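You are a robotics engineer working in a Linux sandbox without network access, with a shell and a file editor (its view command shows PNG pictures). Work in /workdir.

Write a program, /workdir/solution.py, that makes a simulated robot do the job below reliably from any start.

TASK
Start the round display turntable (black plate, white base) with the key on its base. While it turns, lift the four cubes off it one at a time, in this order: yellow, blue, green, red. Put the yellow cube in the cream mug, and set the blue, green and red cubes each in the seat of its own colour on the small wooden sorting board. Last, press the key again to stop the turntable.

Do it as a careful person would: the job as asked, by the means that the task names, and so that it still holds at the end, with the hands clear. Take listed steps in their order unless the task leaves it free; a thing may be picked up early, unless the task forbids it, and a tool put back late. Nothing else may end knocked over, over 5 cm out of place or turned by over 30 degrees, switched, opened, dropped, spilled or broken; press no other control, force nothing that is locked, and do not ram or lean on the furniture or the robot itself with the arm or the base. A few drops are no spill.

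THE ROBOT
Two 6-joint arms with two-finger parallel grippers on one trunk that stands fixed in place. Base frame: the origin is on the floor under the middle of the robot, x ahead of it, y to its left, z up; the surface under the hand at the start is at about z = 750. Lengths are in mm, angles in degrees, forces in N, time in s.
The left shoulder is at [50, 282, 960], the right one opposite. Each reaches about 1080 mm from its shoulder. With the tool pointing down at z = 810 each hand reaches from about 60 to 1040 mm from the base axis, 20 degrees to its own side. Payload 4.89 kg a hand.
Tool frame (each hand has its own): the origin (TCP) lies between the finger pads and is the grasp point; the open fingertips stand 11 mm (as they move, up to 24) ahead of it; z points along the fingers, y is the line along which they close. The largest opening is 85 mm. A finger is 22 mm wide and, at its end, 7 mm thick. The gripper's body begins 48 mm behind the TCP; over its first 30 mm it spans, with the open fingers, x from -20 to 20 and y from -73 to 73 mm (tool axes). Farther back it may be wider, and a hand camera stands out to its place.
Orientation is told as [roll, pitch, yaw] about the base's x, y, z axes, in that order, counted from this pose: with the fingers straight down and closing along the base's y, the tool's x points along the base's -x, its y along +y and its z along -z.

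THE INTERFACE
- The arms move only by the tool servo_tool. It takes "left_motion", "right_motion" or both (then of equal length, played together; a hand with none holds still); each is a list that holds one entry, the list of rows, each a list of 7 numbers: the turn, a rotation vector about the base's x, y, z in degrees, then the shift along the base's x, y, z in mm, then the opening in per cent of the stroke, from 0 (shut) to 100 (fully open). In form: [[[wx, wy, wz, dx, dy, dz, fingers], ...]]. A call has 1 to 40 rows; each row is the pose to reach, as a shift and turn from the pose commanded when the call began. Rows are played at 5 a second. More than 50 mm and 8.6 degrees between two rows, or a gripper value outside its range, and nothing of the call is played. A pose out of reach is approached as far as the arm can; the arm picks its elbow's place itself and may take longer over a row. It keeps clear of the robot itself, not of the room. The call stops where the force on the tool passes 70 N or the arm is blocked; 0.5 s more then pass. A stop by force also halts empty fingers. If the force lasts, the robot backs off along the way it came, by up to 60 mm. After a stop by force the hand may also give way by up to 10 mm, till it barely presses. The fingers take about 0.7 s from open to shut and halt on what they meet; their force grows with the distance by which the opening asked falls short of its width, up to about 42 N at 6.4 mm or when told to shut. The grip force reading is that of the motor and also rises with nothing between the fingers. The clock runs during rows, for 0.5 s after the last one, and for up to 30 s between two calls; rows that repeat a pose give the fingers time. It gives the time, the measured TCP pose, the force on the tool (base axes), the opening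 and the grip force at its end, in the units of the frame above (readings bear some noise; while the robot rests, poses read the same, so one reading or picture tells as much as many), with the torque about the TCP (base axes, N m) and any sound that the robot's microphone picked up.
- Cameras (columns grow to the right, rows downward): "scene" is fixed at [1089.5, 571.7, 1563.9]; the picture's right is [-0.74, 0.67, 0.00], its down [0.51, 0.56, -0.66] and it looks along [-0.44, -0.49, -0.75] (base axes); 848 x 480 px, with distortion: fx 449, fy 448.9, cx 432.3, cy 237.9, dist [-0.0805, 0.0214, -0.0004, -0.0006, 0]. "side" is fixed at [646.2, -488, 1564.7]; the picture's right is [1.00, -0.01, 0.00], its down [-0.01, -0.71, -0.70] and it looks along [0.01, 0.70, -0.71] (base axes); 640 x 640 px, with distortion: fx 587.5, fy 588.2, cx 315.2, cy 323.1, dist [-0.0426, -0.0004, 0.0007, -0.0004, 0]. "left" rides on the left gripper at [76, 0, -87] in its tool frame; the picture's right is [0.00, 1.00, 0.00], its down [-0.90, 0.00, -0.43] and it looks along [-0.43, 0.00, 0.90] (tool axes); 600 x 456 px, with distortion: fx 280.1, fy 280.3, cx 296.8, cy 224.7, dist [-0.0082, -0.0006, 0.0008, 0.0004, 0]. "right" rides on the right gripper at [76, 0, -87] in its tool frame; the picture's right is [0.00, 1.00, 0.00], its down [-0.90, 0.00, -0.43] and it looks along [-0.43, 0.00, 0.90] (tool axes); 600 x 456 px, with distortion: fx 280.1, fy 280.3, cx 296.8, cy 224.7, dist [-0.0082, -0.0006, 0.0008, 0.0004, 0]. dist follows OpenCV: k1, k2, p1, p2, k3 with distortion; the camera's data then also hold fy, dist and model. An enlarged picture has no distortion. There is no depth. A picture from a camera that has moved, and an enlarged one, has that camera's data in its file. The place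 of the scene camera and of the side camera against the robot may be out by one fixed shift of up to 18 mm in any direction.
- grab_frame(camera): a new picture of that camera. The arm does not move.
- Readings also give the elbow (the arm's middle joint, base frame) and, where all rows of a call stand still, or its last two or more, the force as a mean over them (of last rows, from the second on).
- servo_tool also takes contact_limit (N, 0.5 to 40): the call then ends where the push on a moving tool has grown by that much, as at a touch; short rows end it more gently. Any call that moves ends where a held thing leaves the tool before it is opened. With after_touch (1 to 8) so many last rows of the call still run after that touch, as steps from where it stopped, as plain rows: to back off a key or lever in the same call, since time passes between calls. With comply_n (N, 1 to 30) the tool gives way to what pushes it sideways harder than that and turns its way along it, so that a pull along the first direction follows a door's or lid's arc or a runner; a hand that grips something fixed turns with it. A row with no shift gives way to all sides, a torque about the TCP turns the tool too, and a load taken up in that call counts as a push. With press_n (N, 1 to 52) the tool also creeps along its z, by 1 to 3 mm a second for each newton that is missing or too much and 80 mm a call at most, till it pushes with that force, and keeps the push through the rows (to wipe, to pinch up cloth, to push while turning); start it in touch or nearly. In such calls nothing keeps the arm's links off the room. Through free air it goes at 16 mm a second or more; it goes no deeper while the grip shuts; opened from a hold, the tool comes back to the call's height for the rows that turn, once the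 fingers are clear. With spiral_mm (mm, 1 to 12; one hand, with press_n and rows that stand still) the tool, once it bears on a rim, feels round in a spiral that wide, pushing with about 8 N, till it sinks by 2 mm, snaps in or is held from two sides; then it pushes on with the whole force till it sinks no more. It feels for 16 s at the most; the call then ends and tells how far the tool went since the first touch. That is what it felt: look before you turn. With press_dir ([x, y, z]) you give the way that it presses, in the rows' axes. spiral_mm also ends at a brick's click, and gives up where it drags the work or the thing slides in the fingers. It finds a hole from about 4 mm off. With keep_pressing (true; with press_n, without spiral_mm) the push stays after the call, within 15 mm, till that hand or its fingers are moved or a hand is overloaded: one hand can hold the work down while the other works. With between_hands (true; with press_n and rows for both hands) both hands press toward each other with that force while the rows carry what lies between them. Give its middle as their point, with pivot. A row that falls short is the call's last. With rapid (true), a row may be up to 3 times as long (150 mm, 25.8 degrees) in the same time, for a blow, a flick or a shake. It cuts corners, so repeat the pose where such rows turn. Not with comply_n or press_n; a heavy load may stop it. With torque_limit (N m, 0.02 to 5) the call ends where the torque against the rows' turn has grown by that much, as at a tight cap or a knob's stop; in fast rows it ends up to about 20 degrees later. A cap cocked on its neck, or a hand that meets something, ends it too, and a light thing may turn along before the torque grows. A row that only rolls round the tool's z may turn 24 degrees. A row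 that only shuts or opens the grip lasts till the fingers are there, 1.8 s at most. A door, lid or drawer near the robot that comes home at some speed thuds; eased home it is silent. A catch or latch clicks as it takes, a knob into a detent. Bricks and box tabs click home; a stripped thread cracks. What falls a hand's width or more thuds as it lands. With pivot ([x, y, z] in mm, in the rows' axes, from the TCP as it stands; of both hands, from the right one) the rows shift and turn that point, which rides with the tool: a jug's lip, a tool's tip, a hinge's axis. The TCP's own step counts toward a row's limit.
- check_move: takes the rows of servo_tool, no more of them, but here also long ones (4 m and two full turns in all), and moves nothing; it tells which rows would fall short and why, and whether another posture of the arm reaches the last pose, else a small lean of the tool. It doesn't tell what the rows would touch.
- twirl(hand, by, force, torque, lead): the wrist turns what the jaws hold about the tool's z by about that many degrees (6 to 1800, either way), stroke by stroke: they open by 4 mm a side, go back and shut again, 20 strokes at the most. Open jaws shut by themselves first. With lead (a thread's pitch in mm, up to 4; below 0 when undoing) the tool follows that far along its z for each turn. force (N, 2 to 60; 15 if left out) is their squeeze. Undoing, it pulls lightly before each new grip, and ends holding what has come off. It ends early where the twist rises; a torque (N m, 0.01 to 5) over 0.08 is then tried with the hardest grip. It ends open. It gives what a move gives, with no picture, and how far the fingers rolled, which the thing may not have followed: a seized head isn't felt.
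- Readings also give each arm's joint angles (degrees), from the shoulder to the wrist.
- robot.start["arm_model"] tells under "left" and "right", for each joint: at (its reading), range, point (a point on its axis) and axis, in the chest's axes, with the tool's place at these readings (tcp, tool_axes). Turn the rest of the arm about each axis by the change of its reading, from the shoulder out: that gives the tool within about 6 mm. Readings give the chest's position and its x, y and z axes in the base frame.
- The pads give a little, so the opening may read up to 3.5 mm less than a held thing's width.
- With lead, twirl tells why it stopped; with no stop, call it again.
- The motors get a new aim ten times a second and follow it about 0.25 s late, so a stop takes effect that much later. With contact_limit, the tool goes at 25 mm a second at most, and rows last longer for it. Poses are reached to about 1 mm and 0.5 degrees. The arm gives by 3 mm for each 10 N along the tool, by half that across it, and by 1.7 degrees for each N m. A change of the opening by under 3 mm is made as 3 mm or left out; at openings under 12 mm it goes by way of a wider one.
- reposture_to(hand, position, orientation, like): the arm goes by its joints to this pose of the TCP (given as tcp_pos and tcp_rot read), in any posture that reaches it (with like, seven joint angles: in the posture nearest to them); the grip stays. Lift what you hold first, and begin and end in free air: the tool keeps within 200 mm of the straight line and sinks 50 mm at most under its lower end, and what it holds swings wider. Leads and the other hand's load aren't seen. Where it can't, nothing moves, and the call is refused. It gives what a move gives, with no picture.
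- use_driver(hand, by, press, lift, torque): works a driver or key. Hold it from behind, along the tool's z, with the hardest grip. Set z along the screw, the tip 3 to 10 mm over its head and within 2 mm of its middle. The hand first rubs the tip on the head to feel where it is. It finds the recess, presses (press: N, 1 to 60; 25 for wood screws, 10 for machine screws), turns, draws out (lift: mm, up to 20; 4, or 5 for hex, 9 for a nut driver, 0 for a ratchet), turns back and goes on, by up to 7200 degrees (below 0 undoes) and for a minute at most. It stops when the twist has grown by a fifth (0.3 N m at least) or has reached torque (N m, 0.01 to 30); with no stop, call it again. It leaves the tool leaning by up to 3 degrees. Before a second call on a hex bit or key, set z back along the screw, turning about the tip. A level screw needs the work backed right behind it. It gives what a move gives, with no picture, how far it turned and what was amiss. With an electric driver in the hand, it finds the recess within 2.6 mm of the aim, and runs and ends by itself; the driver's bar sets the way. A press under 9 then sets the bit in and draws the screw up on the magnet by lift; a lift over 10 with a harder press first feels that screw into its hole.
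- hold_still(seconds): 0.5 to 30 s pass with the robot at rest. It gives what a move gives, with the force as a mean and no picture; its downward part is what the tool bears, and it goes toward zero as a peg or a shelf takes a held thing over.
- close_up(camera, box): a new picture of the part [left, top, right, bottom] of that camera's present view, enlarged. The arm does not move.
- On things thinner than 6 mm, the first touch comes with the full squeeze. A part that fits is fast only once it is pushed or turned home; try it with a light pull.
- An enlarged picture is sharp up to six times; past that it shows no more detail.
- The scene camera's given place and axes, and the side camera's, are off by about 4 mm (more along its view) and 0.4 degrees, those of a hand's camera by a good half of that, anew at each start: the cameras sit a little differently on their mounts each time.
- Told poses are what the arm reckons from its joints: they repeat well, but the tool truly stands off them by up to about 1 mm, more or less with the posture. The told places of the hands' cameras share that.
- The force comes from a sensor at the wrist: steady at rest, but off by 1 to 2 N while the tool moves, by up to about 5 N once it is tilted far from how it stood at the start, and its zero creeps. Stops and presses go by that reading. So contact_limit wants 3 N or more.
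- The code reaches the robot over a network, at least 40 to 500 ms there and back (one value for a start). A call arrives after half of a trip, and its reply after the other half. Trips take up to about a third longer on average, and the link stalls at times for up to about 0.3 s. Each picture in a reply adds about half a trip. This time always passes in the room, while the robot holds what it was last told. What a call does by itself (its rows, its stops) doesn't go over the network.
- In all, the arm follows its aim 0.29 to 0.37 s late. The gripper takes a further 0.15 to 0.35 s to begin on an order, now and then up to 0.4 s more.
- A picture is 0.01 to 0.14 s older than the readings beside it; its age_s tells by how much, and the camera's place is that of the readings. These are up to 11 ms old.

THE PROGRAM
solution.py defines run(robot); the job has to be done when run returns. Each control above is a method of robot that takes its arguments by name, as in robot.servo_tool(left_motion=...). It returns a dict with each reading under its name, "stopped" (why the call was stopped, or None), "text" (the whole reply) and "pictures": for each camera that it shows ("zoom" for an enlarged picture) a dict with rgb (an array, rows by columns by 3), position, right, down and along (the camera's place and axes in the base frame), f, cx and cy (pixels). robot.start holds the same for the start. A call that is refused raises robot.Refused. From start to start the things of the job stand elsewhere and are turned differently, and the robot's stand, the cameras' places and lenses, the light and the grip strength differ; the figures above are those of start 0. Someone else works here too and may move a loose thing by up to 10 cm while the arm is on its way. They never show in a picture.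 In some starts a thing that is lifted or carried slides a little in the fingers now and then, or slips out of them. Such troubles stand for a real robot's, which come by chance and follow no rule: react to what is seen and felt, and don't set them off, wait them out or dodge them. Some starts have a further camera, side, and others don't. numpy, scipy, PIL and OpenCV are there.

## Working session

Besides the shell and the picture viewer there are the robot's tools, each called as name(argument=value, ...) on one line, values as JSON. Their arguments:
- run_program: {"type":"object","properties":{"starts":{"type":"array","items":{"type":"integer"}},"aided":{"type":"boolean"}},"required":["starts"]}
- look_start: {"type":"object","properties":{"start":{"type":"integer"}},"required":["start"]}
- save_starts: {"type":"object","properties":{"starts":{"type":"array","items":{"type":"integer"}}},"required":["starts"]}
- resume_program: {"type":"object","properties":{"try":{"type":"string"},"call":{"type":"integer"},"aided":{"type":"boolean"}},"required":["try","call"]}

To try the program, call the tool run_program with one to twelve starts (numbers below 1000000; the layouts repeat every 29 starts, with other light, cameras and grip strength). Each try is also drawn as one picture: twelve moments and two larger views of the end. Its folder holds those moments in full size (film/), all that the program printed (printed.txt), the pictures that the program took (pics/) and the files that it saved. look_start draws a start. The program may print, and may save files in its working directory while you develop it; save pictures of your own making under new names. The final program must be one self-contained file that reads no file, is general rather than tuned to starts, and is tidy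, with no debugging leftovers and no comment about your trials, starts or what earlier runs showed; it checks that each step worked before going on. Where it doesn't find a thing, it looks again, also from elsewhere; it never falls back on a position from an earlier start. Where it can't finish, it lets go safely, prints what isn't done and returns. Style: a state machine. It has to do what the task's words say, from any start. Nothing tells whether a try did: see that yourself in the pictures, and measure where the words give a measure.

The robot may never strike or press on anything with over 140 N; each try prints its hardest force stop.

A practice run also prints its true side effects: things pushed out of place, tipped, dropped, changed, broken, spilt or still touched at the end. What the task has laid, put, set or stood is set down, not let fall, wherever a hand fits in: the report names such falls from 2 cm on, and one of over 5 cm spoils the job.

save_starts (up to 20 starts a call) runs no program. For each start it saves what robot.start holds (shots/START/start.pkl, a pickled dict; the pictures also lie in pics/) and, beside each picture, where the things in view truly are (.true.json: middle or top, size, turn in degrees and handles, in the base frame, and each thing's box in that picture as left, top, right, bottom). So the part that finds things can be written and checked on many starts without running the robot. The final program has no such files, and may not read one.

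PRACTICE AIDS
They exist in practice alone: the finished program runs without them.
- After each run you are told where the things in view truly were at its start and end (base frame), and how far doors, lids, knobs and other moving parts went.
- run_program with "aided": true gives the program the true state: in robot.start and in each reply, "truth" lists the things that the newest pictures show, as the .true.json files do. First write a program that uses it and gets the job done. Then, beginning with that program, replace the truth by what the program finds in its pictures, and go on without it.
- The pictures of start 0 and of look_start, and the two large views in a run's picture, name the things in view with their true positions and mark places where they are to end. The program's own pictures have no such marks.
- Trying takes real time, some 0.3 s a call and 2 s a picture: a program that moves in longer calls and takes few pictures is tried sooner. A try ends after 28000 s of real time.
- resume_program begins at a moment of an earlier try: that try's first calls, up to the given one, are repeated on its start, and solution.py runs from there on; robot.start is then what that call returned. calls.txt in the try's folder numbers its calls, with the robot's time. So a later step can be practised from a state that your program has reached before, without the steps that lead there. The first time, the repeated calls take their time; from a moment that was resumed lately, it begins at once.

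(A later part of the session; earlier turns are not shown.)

```bash
cd /workdir; ls; ls dev runs; cat solution.py
```

```text
dev
pics
runs
shots
solution.py
start0
dev:
a.png
b.png
base0.py
base1.py
calib.py
kin.py
left.png
mont.py
right.png
runs.py
scene0.png
scene12.png
scene18.png
scene6.png
side.png
truth.py
vis0.py

runs:
003_start0
004_start0
005_start1
005_start14
005_start18
005_start22
005_start4
005_start6
import numpy as np, time, pickle, os
from scipy.spatial.transform import Rotation as Rot
R0=np.diag([-1.,1.,-1.])
def rpy(r): return Rot.from_euler('xyz',r,degrees=True).as_matrix()@R0
def ori(yaw,tilt=0): return Rot.from_euler('ZY',[yaw,-tilt],degrees=True).as_matrix()@R0
def wrap(a,m=360): return (a+m/2)%m-m/2
class Arm:
    def __init__(s,start,side):
        m=start['arm_model'][side]; C=np.array(start['chest axes']).T; o=np.array(start['chest position'])
        s.idx=[i for i,a in enumerate(m['axis']) if np.linalg.norm(a)>.5]
        s.at=np.array(m['at'])[s.idx]; s.rng=np.array(m['range'])[s.idx]
        s.pt=np.array(m['point'])[s.idx]@C.T+o; s.ax=np.array(m['axis'])[s.idx]@C.T
        s.ax/=np.linalg.norm(s.ax,axis=1)[:,None]
        s.tcp=C@np.array(m['tcp'])+o; s.R=Rot.from_matrix(C@np.array(m['tool_axes']).T).as_matrix()
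    def fk(s,q):
        R=np.eye(3);t=np.zeros(3);P=[];A=[]
        rots=Rot.from_rotvec(s.ax*np.radians(q-s.at)[:,None]).as_matrix()
        for p,a,r in zip(s.pt,s.ax,rots):
            P.append(R@p+t);A.append(R@a)
            t=t+R@(p-r@p);R=R@r
        return R@s.tcp+t,R@s.R,np.array(P),np.array(A)
    def ik(s,p,R,q):
        q=np.array(q,float)
        for _ in range(60):
            t,Q,P,A=s.fk(q)
            e=np.r_[p-t,200*Rot.from_matrix(R@Q.T).as_rotvec()]
            if np.linalg.norm(e)<.2: return q
            J=np.vstack([np.cross(A,t-P).T,200*A.T])
            d=np.degrees(np.linalg.solve(J.T@J+25*np.eye(6),J.T@e))
            q=np.clip(q+d*min(1,15/np.abs(d).max()),s.rng[:,0],s.rng[:,1])
        return None
class Rb:
    def __init__(s,robot):
        s.r=robot; s.last=robot.start; s.g={'left':100,'right':100}; s.truth={}; s.log=[]; s.note(robot.start,'start')
        s.arm={h:Arm(robot.start,h) for h in s.g}
    def note(s,o,tag=''):
        cubes=[]
        for t in o.get('truth',[]):
            if 'mug' in t['name']: s.truth['_mug']=t['name']
            if t['name']=='cube' and 'cube' in s.truth and s.truth['cube']['centre'][2]>t['centre'][2]: continue
            s.truth[t['name']]=t
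        s.log.append(dict(tag=tag,reply={k:v for k,v in o.items() if k not in('pictures','text')},pics={c:{k:v for k,v in p.items() if k!='rgb'} for c,p in o.get('pictures',{}).items()}))
        return o
    def save(s): pickle.dump(s.log,open('log.pkl','wb'))
    def pose(s,h): return np.array(s.last[h+'_tcp_pos']),rpy(s.last[h+'_tcp_rot'])
    def call(s,name,tag='',**k):
        o=getattr(s.r,name)(**k)
        if 'left_tcp_pos' in o: s.last=o
        return s.note(o,tag or name)
    def play(s,h,poses,**k):
        p0,Q=s.pose(h)
        rows=[[*map(float,np.degrees(Rot.from_matrix(R@Q.T).as_rotvec())),*map(float,p-p0),float(g)] for p,R,g in poses]
        s.g[h]=poses[-1][2]; t0=s.last['time']
        o=s.call('servo_tool',**{h+'_motion':[rows]},**k)
        print('move',h,len(rows),np.round(poses[-1][0],1),'->',o[h+'_tcp_pos'],o[h+'_tcp_rot'],'t',o['time'],'F',o[h+'_contact_force'],'gap',o[h+'_finger_gap'],o[h+'_grip_force'],'stop',o['stopped'],[l for l in o['text'].split('\n') if not l.startswith(('left','right','chest','time'))])
        return o
    def move(s,h,p=None,R=None,g=None,step=35,astep=8,hold=1,**k):
        p0,Q=s.pose(h)
        p=p0 if p is None else np.array(p,float); R=Q if R is None else R
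        g=s.g[h] if g is None else g
        w=Rot.from_matrix(R@Q.T).as_rotvec(); d=p-p0
        n=int(max(1,np.ceil(np.linalg.norm(d)/step),np.ceil(np.degrees(np.linalg.norm(w))/astep)))
        P=[(p0+d*(i+1)/n,Rot.from_rotvec(w*(i+1)/n).as_matrix()@Q,g) for i in range(n)]
        return s.play(h,P+[P[-1]]*hold,**k)
    def az(s,h,p):
        d=np.array(p[:2])-s.arm[h].pt[0,:2]; return np.degrees(np.arctan2(d[1],d[0]))
    def ok(s,h,p,R,m=15):
        a=s.arm[h]; q=a.ik(np.array(p,float),R,a.at); return q is not None and q[2]>m
    def mintilt(s,h,p,yaw,m=15):
        for t in range(0,60,2):
            if s.ok(h,p,ori(yaw,t),m): return t
        return 99
    def snap(s,h,tag,zoom=None):
        o=s.call('grab_frame',tag=tag,camera=h)
        if zoom is not None:
            c=o['pictures'][h]; d=np.array(zoom[0])-c['position']; z=d@c['along']
            u=c['cx']+c['f']*(d@c['right'])/z; v=c['cy']+c['f']*(d@c['down'])/z; r=c['f']*zoom[1]/z
            H,W=c['rgb'].shape[:2]
            s.call('close_up',tag=tag+'_zoom',camera=h,box=[int(max(0,u-r)),int(max(0,v-r)),int(min(W,u+r)),int(min(H,v+r))])
        return o
def tip(gap):
    return 11+13*(1-(gap/85.)**2)**0.75
def run(robot):
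    b=Rb(robot)
    try: job(b)
    finally: b.save()
def press(b,h,key,c):
    yaw=np.degrees(np.arctan2(*(c-key)[[1,0]]))+90
    a=b.az(h,key); yaw=a+wrap(yaw-a,180)
    b.move(h,[key[0],key[1],960],ori(yaw),g=100)
    b.snap(h,'key')
    print('key now',b.truth['turntable key'])
    b.move(h,g=0,hold=2)
    b.move(h,[key[0],key[1],key[2]+34])
    p,R=b.pose(h)
    P=[(p+[0,0,-1.5*(i+1)],R,0) for i in range(14)]; P+=[(P[-1][0]+[0,0,d],R,0) for d in (8,20)]
    b.play(h,P,contact_limit=6,after_touch=2)
    b.move(h,[key[0],key[1],960])
def job(b):
    T=b.truth
    if 'cocoa mug' not in T:
        cc=T['cube']['centre']
        b.move('left',[cc[0]+100,cc[1]+80,1050],ori(-20,15)); b.snap('left','search')
    def mugpos():
        if 'cocoa mug' in T and ('mug' not in T or T['_mug']=='cocoa mug'): return np.array(T['cocoa mug']['top'])
        m=T['mug']; a=np.radians(m['yaw']); return np.array([m['centre'][0]-19*np.cos(a),m['centre'][1]-19*np.sin(a),757])
    key=np.array(T['turntable key']['handles'][0]); c=np.array(T['cube']['centre'])
    mug=mugpos()
    seats={k:T[k+' seat of the sorting board'] for k in('blue','green','red')}
    h=min(('left','right'),key=lambda h:b.mintilt(h,[mug[0],mug[1],880],b.az(h,mug)))
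    o='left' if h=='right' else 'right'
    b.move(o,[330,560 if o=='left' else -560,1150])
    t=b.mintilt(h,[mug[0],mug[1],930],b.az(h,mug),10)
    print('arm',h,t)
    b.move(h,[c[0],c[1],1000],ori(b.az(h,c),b.mintilt(h,[c[0],c[1],1000],b.az(h,c))))
    b.snap(h,'overview')
    b.move(h,[mug[0],mug[1],930],ori(b.az(h,mug),t))
    b.snap(h,'mug')
    b.move(h,[c[0],c[1],1000],ori(b.az(h,c),b.mintilt(h,[c[0],c[1],1000],b.az(h,c))))
    press(b,h,key,c)
    for k,col in enumerate(('yellow','blue','green','red')):
        if k==1:
            h2=min(('left','right'),key=lambda h:np.linalg.norm(b.arm[h].pt[0,:2]-c[:2]))
            if h2!=h: b.move(h,[330,560 if h=='left' else -560,1150],ori(0)); h=h2; b.move(h,[c[0],c[1],960],ori(b.az(h,c),b.mintilt(h,[c[0],c[1],960],b.az(h,c))))
        top=907-30*k; a=b.az(h,c)
        tilt=b.mintilt(h,[c[0],c[1],top+55],a,20)
        b.move(h,[c[0],c[1],top+55],ori(a-17,tilt),g=100)
        t0=b.call('hold_still',seconds=.5)['time']; t1=b.call('hold_still',seconds=.5)['time']
        L=t1-t0-1.0
        o=b.snap(h,'cube_'+col)
        t2=b.call('hold_still',seconds=.5)['time']
        cube=max((t for t in o['truth'] if t['name']=='cube' and np.linalg.norm(np.array(t['centre'][:2])-c[:2])<30),key=lambda t:t['centre'][2])
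        print(t0,t1,t2,cube)
        tp=t1+(t2-1-t1)*0.4; w=24.
        depth=13 if k==0 else 16
        R=ori(a-17,tilt)
        tstart=t2+L+0.02+0.33
        wait=((a-17-cube['yaw'])/w-(tstart-tp)-1.0)%(90/w)+1.0
        P=[]; p0=b.pose(h)[0]
        n=int(np.ceil(wait/.2))
        for i in range(n+10):
            t=.2*(i+1); R=ori(a-17+w*max(0,min(t-wait,1.7)),tilt)
            grasp=np.array([*cube['centre'][:2],top-depth])-R[:,2]*22.5
            z=max(0,1-t/0.8)*(p0[2]-grasp[2])+max(0,i-n-6)*12
            P.append((grasp+[0,0,z],R,65 if i<n else 0))
        b.play(h,P+[P[-1]])
        o=b.snap(h,'held_'+col)
        p,R=b.pose(h)
        held=min((t for t in o['truth'] if t['name']=='cube'),key=lambda t:np.linalg.norm(np.array(t['centre'])-p-R[:,2]*22))
        off=R.T@(np.array(held['centre'])-p); print('in hand',off)
        if k==0:
            am=b.az(h,mug); t=b.mintilt(h,[mug[0],mug[1],900],am,10); R=ori(am,t)
            b.move(h,np.array([mug[0],mug[1],915])-R@off,R)
            b.snap(h,'mug_held'); print('mug',mug,mugpos()); mug=mugpos()
            mug=mug+np.array([np.cos(np.radians(am)),np.sin(np.radians(am)),0])*min(9,t*.5)
            am=b.az(h,mug); t=b.mintilt(h,[mug[0],mug[1],885],am,10); R=ori(am,t)
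            b.move(h,np.array([mug[0],mug[1],875])-R@off,R)
            o=b.move(h,np.array([mug[0],mug[1],785])-R@off,R,step=3,contact_limit=3)
            print('MUG tilt',t,'cube centre at',b.pose(h)[0]+b.pose(h)[1]@off,'off',off)
            b.snap(h,'mug_low')
            b.move(h,b.pose(h)[0]+[0,0,7])
            b.move(h,g=42,hold=3)
            b.move(h,np.array([mug[0],mug[1],915])-R@off,R)
            b.snap(h,'mug_done')
            b.move(h,[c[0],c[1],960],ori(a,tilt))
        else:
            s=np.array(seats[col]['top']); am=b.az(h,s); R=ori(am+wrap(seats[col]['yaw']-am,90),tilt)
            b.move(h,np.array([s[0],s[1],max(p[2]-20,840)])-R@off,R)
            b.move(h,s+[0,0,95]-R@off,R)
            b.snap(h,'seat_'+col)
            sn=T[col+' seat of the sorting board']; print('seat',s,sn); s=np.array(sn['top']); R=ori(am+wrap(sn['yaw']-am,90),tilt)
            b.move(h,s+[0,0,30]-R@off,R)
            b.move(h,s+[0,0,10]-R@off,R,step=2,contact_limit=4)
            b.move(h,g=50,hold=3)
            b.move(h,s+[0,0,90]-R@off,R)
            b.snap(h,'seated_'+col)
            b.move(h,[s[0],s[1],top+30],R)
    press(b,h,key,c)
    b.snap(h,'end')
    cam=b.r.start['pictures']['scene']
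    if abs(cam['position'][0]-1182.3)<1:
        for g in (35.3,0):
            p=np.array([700,250,1050.]); d=cam['position']-p; d/=np.linalg.norm(d)
            b.move(h,p,ori(np.degrees(np.arctan2(d[1],d[0])),np.degrees(np.arcsin(d[2]))),g=g,hold=3)
            q=p-b.pose(h)[1][:,2]*40-cam['position']; u=cam['cx']+cam['f']*(q@cam['right'])/(q@cam['along']); v=cam['cy']+cam['f']*(q@cam['down'])/(q@cam['along'])
            b.call('close_up',tag='gripper',camera='scene',box=[int(u-70),int(v-55),int(u+70),int(v+55)])
MODE=0
```

```bash
cd /workdir/dev; for f in mont.py truth.py runs.py vis0.py calib.py; do echo "=== $f"; cat $f; done
```

```text
=== mont.py
import sys, cv2, numpy as np
def mont(files, out, cols, scale=1.0, labels=None):
    ims=[cv2.imread(f) if isinstance(f,str) else f for f in files]
    ims=[cv2.resize(i,None,fx=scale,fy=scale,interpolation=cv2.INTER_AREA if scale<1 else cv2.INTER_CUBIC) for i in ims]
    h=max(i.shape[0] for i in ims); w=max(i.shape[1] for i in ims)
    rows=(len(ims)+cols-1)//cols
    M=np.zeros((rows*h,cols*w,3),np.uint8)
    for k,i in enumerate(ims):
        r,c=divmod(k,cols); M[r*h:r*h+i.shape[0],c*w:c*w+i.shape[1]]=i
        if labels: cv2.putText(M,str(labels[k]),(c*w+5,r*h+22),0,0.7,(0,255,255),2)
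    cv2.imwrite(out,M)
=== truth.py
import json,glob,pickle,numpy as np
def load(i):
    s=pickle.load(open(f'/workdir/shots/{i}/start.pkl','rb'))
    T=[]
    for f in sorted(glob.glob(f'/workdir/shots/{i}/pics/*.true.json')):
        for t in json.load(open(f))['things']:
            key=(t['name'],tuple(t.get('centre',t.get('top'))))
            if key not in [k for k,_ in T]: T.append((key,t))
    return s,[t for _,t in T]
if __name__=='__main__':
  import os
  for i in sorted(map(int,os.listdir('/workdir/shots'))):
    s,T=load(i)
    print('==',i,list(s['pictures']),s['left_tcp_pos'],s['right_tcp_pos'],s['pictures']['scene']['position'],s['pictures']['scene']['f'],s['pictures']['left']['f'],s['chest position'])
    print('   ','; '.join(f"{t['name'][:10]} {[int(v) for v in t.get('centre',t.get('top'))]} {t.get('yaw','')} {t.get('size') if t['name'] in('cocoa mug','sorting board') else ''}" for t in sorted(T,key=lambda t:(t['name'],t.get('centre',[0,0,0])[2]))))
=== runs.py
import pickle,glob,cv2,numpy as np,os
def load_run(d):
    """list of (tag, camera name, picture dict, last readings, truth)"""
    log=pickle.load(open(d+'/log.pkl','rb')); files=sorted(glob.glob(d+'/pics/*.png'))
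    out=[];last=None;used=set()
    for e in log:
        if 'left_tcp_pos' in e['reply']: last=e['reply']
        for c,p in e['pics'].items():
            f=next(f for f in files if f not in used and f.endswith('_'+c+'.png')); used.add(f)
            out.append(dict(tag=e['tag'],cam=c,pic=p,file=f,last=last,truth=e['reply'].get('truth')))
    return out
def rgb(e):
    e['pic']['rgb']=cv2.imread(e['file'])[:,:,::-1].copy(); return e['pic']
=== vis0.py
import numpy as np, cv2
from scipy.spatial.transform import Rotation as Rot
from scipy.optimize import least_squares
def unit(v): return v/np.linalg.norm(v,axis=-1,keepdims=True)
class View:
    def __init__(s,pic,pose=None):
        s.rgb=np.ascontiguousarray(pic['rgb'])
        if pose is None: pose=(np.array(pic['position'],float),Rot.from_matrix(np.column_stack([pic['right'],pic['down'],pic['along']])).as_matrix())
        s.eye,s.axes=pose
        s.K=np.array([[pic['f'],0,pic['cx']],[0,pic.get('fy',pic['f']),pic['cy']],[0,0,1.]])
        s.dist=np.array(pic.get('dist',np.zeros(5)),float)
        s.grey=cv2.cvtColor(s.rgb,cv2.COLOR_RGB2GRAY).astype('f4')
    def project(s,P):
        c=(np.asarray(P,float)-s.eye)@s.axes; z=np.where(c[...,2]>1,c[...,2],np.nan)
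        x,y=c[...,0]/z,c[...,1]/z; r=x*x+y*y; k1,k2,p1,p2,k3=s.dist
        g=1+r*(k1+r*(k2+r*k3))
        return np.stack([s.K[0,0]*(x*g+2*p1*x*y+p2*(r+2*x*x))+s.K[0,2],s.K[1,1]*(y*g+2*p2*x*y+p1*(r+2*y*y))+s.K[1,2]],-1)
    def rays(s,uv):
        n=cv2.undistortPoints(np.asarray(uv,float).reshape(-1,1,2),s.K,s.dist)[:,0]
        return unit(np.c_[n,np.ones(len(n))])@s.axes.T
def sample(img,uv):
    uv=np.nan_to_num(uv,nan=-99).astype('f4')
    return cv2.remap(img,uv[...,0],uv[...,1],cv2.INTER_LINEAR,borderMode=cv2.BORDER_CONSTANT,borderValue=(np.nan,)*4)
def edges(img,uv,normal,reach):
    """Strongest rise of img along each normal within reach px -> points, strength"""
    t=np.arange(-reach-1,reach+1.01,.25)
    prof=sample(img,uv[:,None]+t[:,None]*normal[:,None])
    d=prof[:,8:]-prof[:,:-8]
    if d.ndim==3: d=np.linalg.norm(d,axis=2)
    d=np.nan_to_num(d); 
    d=cv2.GaussianBlur(d,(7,1),1.5)
    k=np.clip(d.argmax(1),1,d.shape[1]-2); i=np.arange(len(k))
    a,b,c=d[i,k-1],d[i,k],d[i,k+1]
    ok=(b>=a)&(b>=c)
    off=t[4:-4][k]+.25*np.clip(.5*(a-c)/np.minimum(a-2*b+c,-1e-9),-1,1)
    return uv+off[:,None]*normal,b*ok
=== calib.py
from vis0 import *; from truth import load; from runs import *
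from kin import R0
import pickle
NOM=(np.array([76,0,-87.]),Rot.from_matrix(np.array([[0,1,0],[-.9025,0,-.4307],[-.4307,0,.9025]]).T).as_matrix())
def model(gap,D):
    yin,ztip,xfar,zfront,yout=D
    P=[];T=[];N=[];K=[]
    for s in(-1,1):
        y=gap/2+yin
        for k,(a,b,n,c) in enumerate([((xfar,y,-15),(xfar,y,4),(0,-1,0),14),((-5,y,ztip),(5,y,ztip),(0,-1,0),10),((11,y+1.5,zfront),(11,y+5,zfront),(0,0,1),10),((11,y+yout,2),(11,y+yout,5),(0,1,0),4)]):
            m=np.array([1,s,1]); a=np.array(a)*m;b=np.array(b)*m
            P+=list(np.linspace(a,b,c));T+=[unit(b-a)]*c;N+=[np.array(n)*m]*c;K+=[k]*c
    return np.array(P),np.array(T),np.array(N,float),np.array(K)
def pose(d): return NOM[0]+d[:3],Rot.from_rotvec(np.radians(d[3:])).as_matrix()@NOM[1]
def resid(d,rays,P,T):
    e,A=pose(d); n=unit(np.cross(rays@A.T,T)); return np.sum(n*(P-e),1)
def calib(pic,gap,D,d=np.zeros(6)):
    P,T,N,K=model(gap,D)
    for reach in(14,5,2.5):
        v=View(pic,pose(d)); uv=v.project(P); t=unit(v.project(P+T)-uv); n=t[:,::-1]*[1,-1]; n*=np.sign(np.sum(n*(v.project(P+N)-uv),1))[:,None]
        q,st=edges(v.grey,uv,n,reach); ok=st>15
        rays=v.rays(q[ok])@v.axes
        f=lambda d:np.r_[resid(d,rays,P[ok],T[ok])/.15,d[:3]/2.5,d[3:]/.22]
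        r=least_squares(f,d,loss='cauchy',f_scale=reach/2.5); d=r.x
    return d,rays,ok,resid(d,rays,P[ok],T[ok])
if __name__=='__main__':
    pics=[]
    for i in range(29):
        s,_=load(i)
        for h in('left','right'): pics.append((i,h,s['pictures'][h],s[h+'_finger_gap']))
    D=np.array([0,11,-11,7.5,6.5])
    for it in range(3):
        R=[calib(p,g,D) for _,_,p,g in pics]
        ds=np.array([r[0] for r in R]); print(D.round(2),'mean',ds.mean(0).round(2),'sd',ds.std(0).round(2),'rms',np.median([np.sqrt(np.mean(np.minimum(r[3]**2,.25))) for r in R]).round(3))
        good=[k for k,r in enumerate(R) if (np.abs(r[3])<.3).sum()>60]
        def f(x):
            D=x[:5]; out=[]
            for j,k in enumerate(good):
                P,T,N,K=model(pics[k][3],D); d=x[5+6*j:11+6*j]; _,rays,ok,r0=R[k]; inl=np.abs(r0)<.6
                out+=[resid(d,rays,P[ok],T[ok])[inl]/.5,d[:3]/2,d[3:]/.22]
            return np.concatenate(out+[[D[0]/.1]])
        r=least_squares(f,np.r_[D,ds[good].ravel()],max_nfev=4); D=r.x[:5]
    print(D,len(good))
    for (i,h,_,_),r in zip(pics,R): print(i,h,r[0].round(2),(np.abs(r[3])<.3).sum())
```

```bash
cd /workdir; cat dev/kin.py | head -60; python dev/truth.py | cut -c1-900 | head -24; ls runs/005_start1 runs/005_start1/pics; cat shots/0/pics/000_scene.true.json | head -c 2500
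```

```text
import numpy as np
from scipy.spatial.transform import Rotation as Rot
R0=np.diag([-1.,1.,-1.])
class Arm:
    def __init__(s,start,side):
        m=start['arm_model'][side]; C=np.array(start['chest axes']).T; o=np.array(start['chest position'])
        s.idx=[i for i,a in enumerate(m['axis']) if np.linalg.norm(a)>.5]
        s.at=np.array(m['at'])[s.idx]; s.rng=np.array(m['range'])[s.idx]
        s.pt=np.array(m['point'])[s.idx]@C.T+o; s.ax=np.array(m['axis'])[s.idx]@C.T
        s.ax/=np.linalg.norm(s.ax,axis=1)[:,None]
        s.tcp=C@np.array(m['tcp'])+o; s.R=Rot.from_matrix(C@np.array(m['tool_axes']).T).as_matrix()
    def fk(s,q):
        R=np.eye(3);t=np.zeros(3);P=[];A=[]
        rots=Rot.from_rotvec(s.ax*np.radians(q-s.at)[:,None]).as_matrix()
        for p,a,r in zip(s.pt,s.ax,rots):
            P.append(R@p+t);A.append(R@a)
            t=t+R@(p-r@p);R=R@r
        return R@s.tcp+t,R@s.R,np.array(P),np.array(A)
    def ik(s,p,R,q):
        q=np.array(q,float)
        for _ in range(60):
            t,Q,P,A=s.fk(q)
            e=np.r_[p-t,200*Rot.from_matrix(R@Q.T).as_rotvec()]
            if np.linalg.norm(e)<.2: return q
            J=np.vstack([np.cross(A,t-P).T,200*A.T])
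            d=np.degrees(np.linalg.solve(J.T@J+25*np.eye(6),J.T@e))
            q=np.clip(q+d*min(1,15/np.abs(d).max()),s.rng[:,0],s.rng[:,1])
        return None
== 0 ['scene', 'right', 'left', 'side'] [498.9, 255.3, 1089.5] [549.2, -112.8, 1127.2] [1089.5  571.7 1563.9] 449.0 280.1 [0.0, -0.0, 960.2]
    blue seat  [612, -52, 756] -135.0 ; cocoa mug [992, 248, 757] -145.0 [51.0, 51.0]; cube [835, 128, 802] -135.0 ; cube [835, 128, 832] -135.0 ; cube [835, 128, 862] -135.0 ; cube [835, 128, 892] -135.0 ; green seat [651, -13, 756] -135.0 ; red seat o [690, 26, 756] -135.0 ; sorting bo [651, -13, 758] -135.0 [170.0, 64.0, 16.0]; turntable  [767, 196, 772]  
== 1 ['scene', 'right', 'left', 'side'] [493.6, 265.5, 1124.7] [533.1, -173.1, 1105.5] [1182.3  633.3 1535.7] 426.4 280.1 [0.1, 0.0, 960.1]
    barrel plu [765, -295, 755] 63.0 ; blue seat  [626, -39, 756] -135.0 ; cocoa mug [1027, 330, 757] -80.0 [51.0, 51.0]; cube [849, 141, 802] -135.0 ; cube [849, 141, 832] -135.0 ; cube [849, 141, 862] -135.0 ; cube [849, 141, 892] -135.0 ; green seat [665, 0, 756] -135.0 ; red seat o [704, 39, 756] -135.0 ; sorting bo [665, 0, 758] -135.0 [170.0, 64.0, 16.0]; turntable  [781, 209, 772]  
== 2 ['scene', 'right', 'left', 'side'] [491.4, 269.2, 1129.7] [566.4, -211.8, 1149.2] [1517.7  220.4 1728.7] 607.5 280.1 [-0.0, 0.1, 960.1]
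    blue seat  [467, -93, 756] -135.0 ; cocoa mug [959, 78, 757] -125.0 [51.0, 51.0]; cube [690, 88, 802] -135.0 ; cube [690, 88, 832] -135.0 ; cube [690, 88, 862] -135.0 ; cube [690, 88, 892] -135.0 ; display tu [679, 99, 765] -135.0 ; green seat [506, -54, 756] -135.0 ; red seat o [545, -15, 756] -135.0 ; sorting bo [506, -54, 758] -135.0 [170.0, 64.0, 16.0]; turntable  [622, 156, 772]  ; turntable  [690, 88, 784]  
== 3 ['scene', 'right', 'left', 'side'] [551.6, 98.7, 1125.9] [541.5, -417.1, 1076.3] [ 731.6  523.9 1420.2] 607.5 280.1 [-0.0, -0.3, 960.0]
    barrel plu [730, -331, 755] 63.0 ; bauble [974, -412, 1032] -105.0 ; blue seat  [396, -269, 756] -135.0 ; cocoa mug [812, -67, 757] 119.0 [51.0, 51.0]; cube [619, -88, 802] -135.0 ; cube [619, -88, 832] -135.0 ; cube [619, -88, 862] -135.0 ; cube [619, -88, 892] -135.0 ; display tu [607, -77, 765] -135.0 ; ferrite be [785, -353, 756] 65.0 ; green seat [435, -230, 756] -135.0 ; red seat o [474, -191, 756] -135.0 ; sorting bo [435, -230, 758] -135.0 [170.0, 64.0, 16.0]; turntable  [551, -20, 772]  ; turntable  [619, -88, 784]  
== 4 ['scene', 'right', 'left', 'side'] [543.2, 138.9, 1094.5] [633.5, -398.2, 1130.0] [ 927.9  478.9 1562.1] 519.0 280.1 [0.2, 0.2, 960.1]
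    barrel plu [730, -402, 755] 63.0 ; bauble [974, -483, 1032] -105.0 ; bauble [1062, -359, 1032] -146.0 ; bauble [1051, -400, 1110] -137.0 ; bauble [1029, -476, 1188] -112.0 ; blue seat  [573, -269, 756] -135.0 ; cocoa mug [1021, -18, 757] 107.0 [51.0, 51.0]; cube [795, -88, 802] -135.0 ; cube [795, -88, 832] -135.0 ; cube [795, -88, 862] -135.0 ; cube [795, -88, 892] -135.0 ; ferrite be [785, -423, 756] 65.0 ; green seat [612, -230, 756] -135.0 ; red seat o [651, -191, 756] -135.0 ; sorting bo [612, -230, 758] -135.0 [170.0, 64.0, 16.0]; turntable  [728, -21, 772]  
== 5 ['scene', 'right', 'left', 'side'] [531.9, 334.5, 1154.7] [540.5, -148.7, 1148.4] [ 914.1 -612.7 1417.5] 569.2 280.1 [0.0, -0.1, 959.9]
    blue seat  [650, -85, 756] -135.0 ; cocoa mug [1083, 202, 757] 102.0 [51.0, 51.0]; cube [873, 95, 802] -135.0 ; cube [873, 95, 832] -135.0 ; cube [873, 95, 862] -135.0 ; cube [873, 95, 892] -135.0 ; green seat [689, -47, 756] -135.0 ; red seat o [728, -8, 756] -135.0 ; sorting bo [689, -47, 758] -135.0 [170.0, 64.0, 16.0]; turntable  [805, 163, 772]  
== 6 ['scene', 'right', 'left', 'side'] [560.5, -14.8, 1073.4] [506.1, -536.2, 1107.2] [ 803.3 -797.  1505.7] 607.5 280.1 [-0.0, 0.1, 959.9]
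    barrel plu [765, -437, 755] 63.0 ; blue seat  [428, -378, 756] -135.0 ; cube [651, -198, 802] -135.0 ; cube [651, -198, 832] -135.0 ; cube [651, -198, 862] -135.0 ; cube [651, -198, 892] -135.0 ; display tu [639, -187, 765] -135.0 ; green seat [467, -339, 756] -135.0 ; red seat o [506, -300, 756] -135.0 ; sorting bo [467, -339, 758] -135.0 [170.0, 64.0, 16.0]; turntable  [583, -130, 772]  ; turntable  [651, -198, 784]  
== 7 ['scene', 'right', 'left', 'side'] [660.4, 276.7, 1095.5] [493.8, -264.9, 1153.8] [1100.3  641.7 1893.9] 570.9 280.1 [-0.0, -0.2, 959.8]
    blue seat  [602, -228, 756] -135.0 ; cube [825, -47, 802] -135.0 ; cube [825, -47, 832] -135.0 ; cube [825, -47, 862] -135.0 ; cube [825, -47, 892] -135.0 ; green seat [641, -189, 756] -135.0 ; mug [972, 180, 797] 70.0 ; red seat o [680, -150, 756] -135.0 ; sorting bo [641, -189, 758] -135.0 [170.0, 64.0, 16.0]; turntable  [757, 21, 772]  
== 8 ['scene', 'right', 'left', 'side'] [552.7, 94.6, 1072.8] [531.7, -365.5, 1092.0] [1057.1  139.3 1598.9] 480.1 280.1 [-0.0, 0.1, 960.0]
    barrel plu [800, -401, 755] 63.0 ; blue seat  [470, -336, 756] -135.0 ; cocoa mug [942, -144, 757] -141.0 [51.0, 51.0]; cube [692, -156, 802] -135.0 ; cube [692, -156, 832] -135.0 ; cube [692, -156, 862] -135.0 ; cube [692, -156, 892] -135.0 ; display tu [681, -145, 765] -135.0 ; green seat [508, -298, 756] -135.0 ; red seat o [547, -259, 756] -135.0 ; sorting bo [508, -298, 758] -135.0 [170.0, 64.0, 16.0]; turntable  [624, -88, 772]  ; turntable  [692, -156, 784]  
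== 9 ['scene', 'right', 'left', 'side'] [612.4, 240.3, 1109.9] [466.0, -311.9, 1135.2] [1179.   313.9 1518.9] 429.5 280.1 [0.1, 0.1, 960.0]
    blue seat  [588, -218, 756] -135.0 ; cube [811, -37, 802] -135.0 ; cube [811, -37, 832] -135.0 ; cube [811, -37, 862] -135.0 ; cube [811, -37, 892] -135.0 ; green seat [627, -179, 756] -135.0 ; red seat o [666, -140, 756] -135.0 ; sorting bo [627, -179, 758] -135.0 [170.0, 64.0, 16.0]; turntable  [743, 31, 772]  
== 10 ['scene', 'right', 'left', 'side'] [557.1, 205.0, 1145.5] [640.7, -323.4, 1061.9] [1379.1  265.4 1823. ] 600.5 280.1 [0.1, -0.0, 960.1]
    barrel plu [765, -295, 755] 63.0 ; bauble [1009, -377, 1032] -105.0 ; bauble [1064, -370, 1188] -112.0 ; blue seat  [430, -235, 756] -135.0 ; cocoa mug [931, 39, 757] -54.0 [51.0, 51.0]; cube [653, -54, 802] -135.0 ; cube [653, -54, 832] -135.0 ; cube [653, -54, 862] -135.0 ; cube [653, -54, 892] -135.0 ; display tu [641, -43, 765] -135.0 ; ferrite be [820, -317, 756] 65.0 ; green seat [469, -196, 756] -135.0 ; red seat o [508, -157, 756] -135.0 ; sorting bo [469, -196, 758] -135.0 [170.0, 64.0, 16.0]; turntable  [585, 14, 772]  ; turntable  [653, -54, 784]  
== 11 ['scene', 'right', 'left', 'side'] [555.7, 306.1, 1057.9] [548.0, -117.1, 1144.4] [ 816.1 -601.6 1405.9] 590.0 280.1 [0.0, -0.1, 960.0]
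    blue seat  [660, -75, 756] -135.0 ; cocoa mug [1013, 194, 757] 29.0 [51.0, 51.0]; cube [883, 105, 802] -135.0 ; cube [883, 105, 832] -135.0 ; cube [883, 105, 862] -135.0 ; cube [883, 105, 892] -135.0 ; green seat [699, -36, 756] -135.0 ; red seat o [738, 3, 756] -135.0 ; sorting bo [699, -36, 758] -135.0 [170.0, 64.0, 16.0]; turntable  [815, 173, 772]  
runs/005_start1:
calls.txt
film
film.png
log.pkl
pics
printed.txt
solution.py

runs/005_start1/pics:
000_left.json
000_left.png
000_right.json
000_right.png
000_scene.json
000_scene.png
000_side.json
000_side.png
004_left.json
004_left.png
006_left.json
006_left.png
010_left.json
010_left.png
021_left.json
021_left.png
025_left.json
025_left.png
027_left.json
027_left.png
031_left.json
031_left.png
035_left.json
035_left.png
041_left.json
041_left.png
046_left.json
046_left.png
049_left.json
049_left.png
056_left.json
056_left.png
062_left.json
062_left.png
066_left.json
066_left.png
069_left.json
069_left.png
076_left.json
076_left.png
082_left.json
082_left.png
086_left.json
086_left.png
089_left.json
089_left.png
095_left.json
095_left.png
099_left.json
099_left.png
105_left.json
105_left.png
107_zoom.json
107_zoom.png
109_zoom.json
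109_zoom.png
{"time_s": 0.0, "things": [{"name": "turntable key", "centre": [767.0, 196.0, 772.0], "handles": [[767.0, 196.0, 774.0]], "moves": "slides", "axis": [0.0, 0.0, -1.0], "now": -0.0, "shut_open": [0.0, 2.0], "box": [421, 298, 431, 306]}, {"name": "cube", "centre": [835.0, 128.0, 892.0], "size": [30.0, 30.0, 30.0], "yaw": -135.0, "tilt": 0, "foot_top_z": [877.0, 907.0], "box": [365, 255, 384, 277]}, {"name": "cocoa mug", "top": [992.0, 248.0, 757.0], "size": [51.0, 51.0], "yaw": -145.0}, {"name": "cube", "centre": [835.0, 128.0, 862.0], "size": [30.0, 30.0, 30.0], "yaw": -135.0, "tilt": 0, "foot_top_z": [847.0, 877.0], "box": [366, 265, 385, 286]}, {"name": "blue seat of the sorting board", "top": [612.0, -52.0, 756.0], "size": [34.0, 34.0], "yaw": -135.0}, {"name": "cube", "centre": [835.0, 128.0, 832.0], "size": [30.0, 30.0, 30.0], "yaw": -135.0, "tilt": 0, "foot_top_z": [817.0, 847.0], "box": [368, 277, 386, 295]}, {"name": "green seat of the sorting board", "top": [651.0, -13.0, 756.0], "size": [34.0, 34.0], "yaw": -135.0}, {"name": "cube", "centre": [835.0, 128.0, 802.0], "size": [30.0, 30.0, 30.0], "yaw": -135.0, "tilt": 0, "foot_top_z": [787.0, 817.0], "box": [370, 284, 388, 303]}, {"name": "red seat of the sorting board", "top": [690.0, 26.0, 756.0], "size": [34.0, 34.0], "yaw": -135.0}, {"name": "sorting board", "centre": [651.0, -13.0, 758.0], "size": [170.0, 64.0, 16.0], "yaw": -135.0, "tilt": 0, "foot_top_z": [750.0, 766.0], "box": [387, 197, 420, 254]}]}
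```

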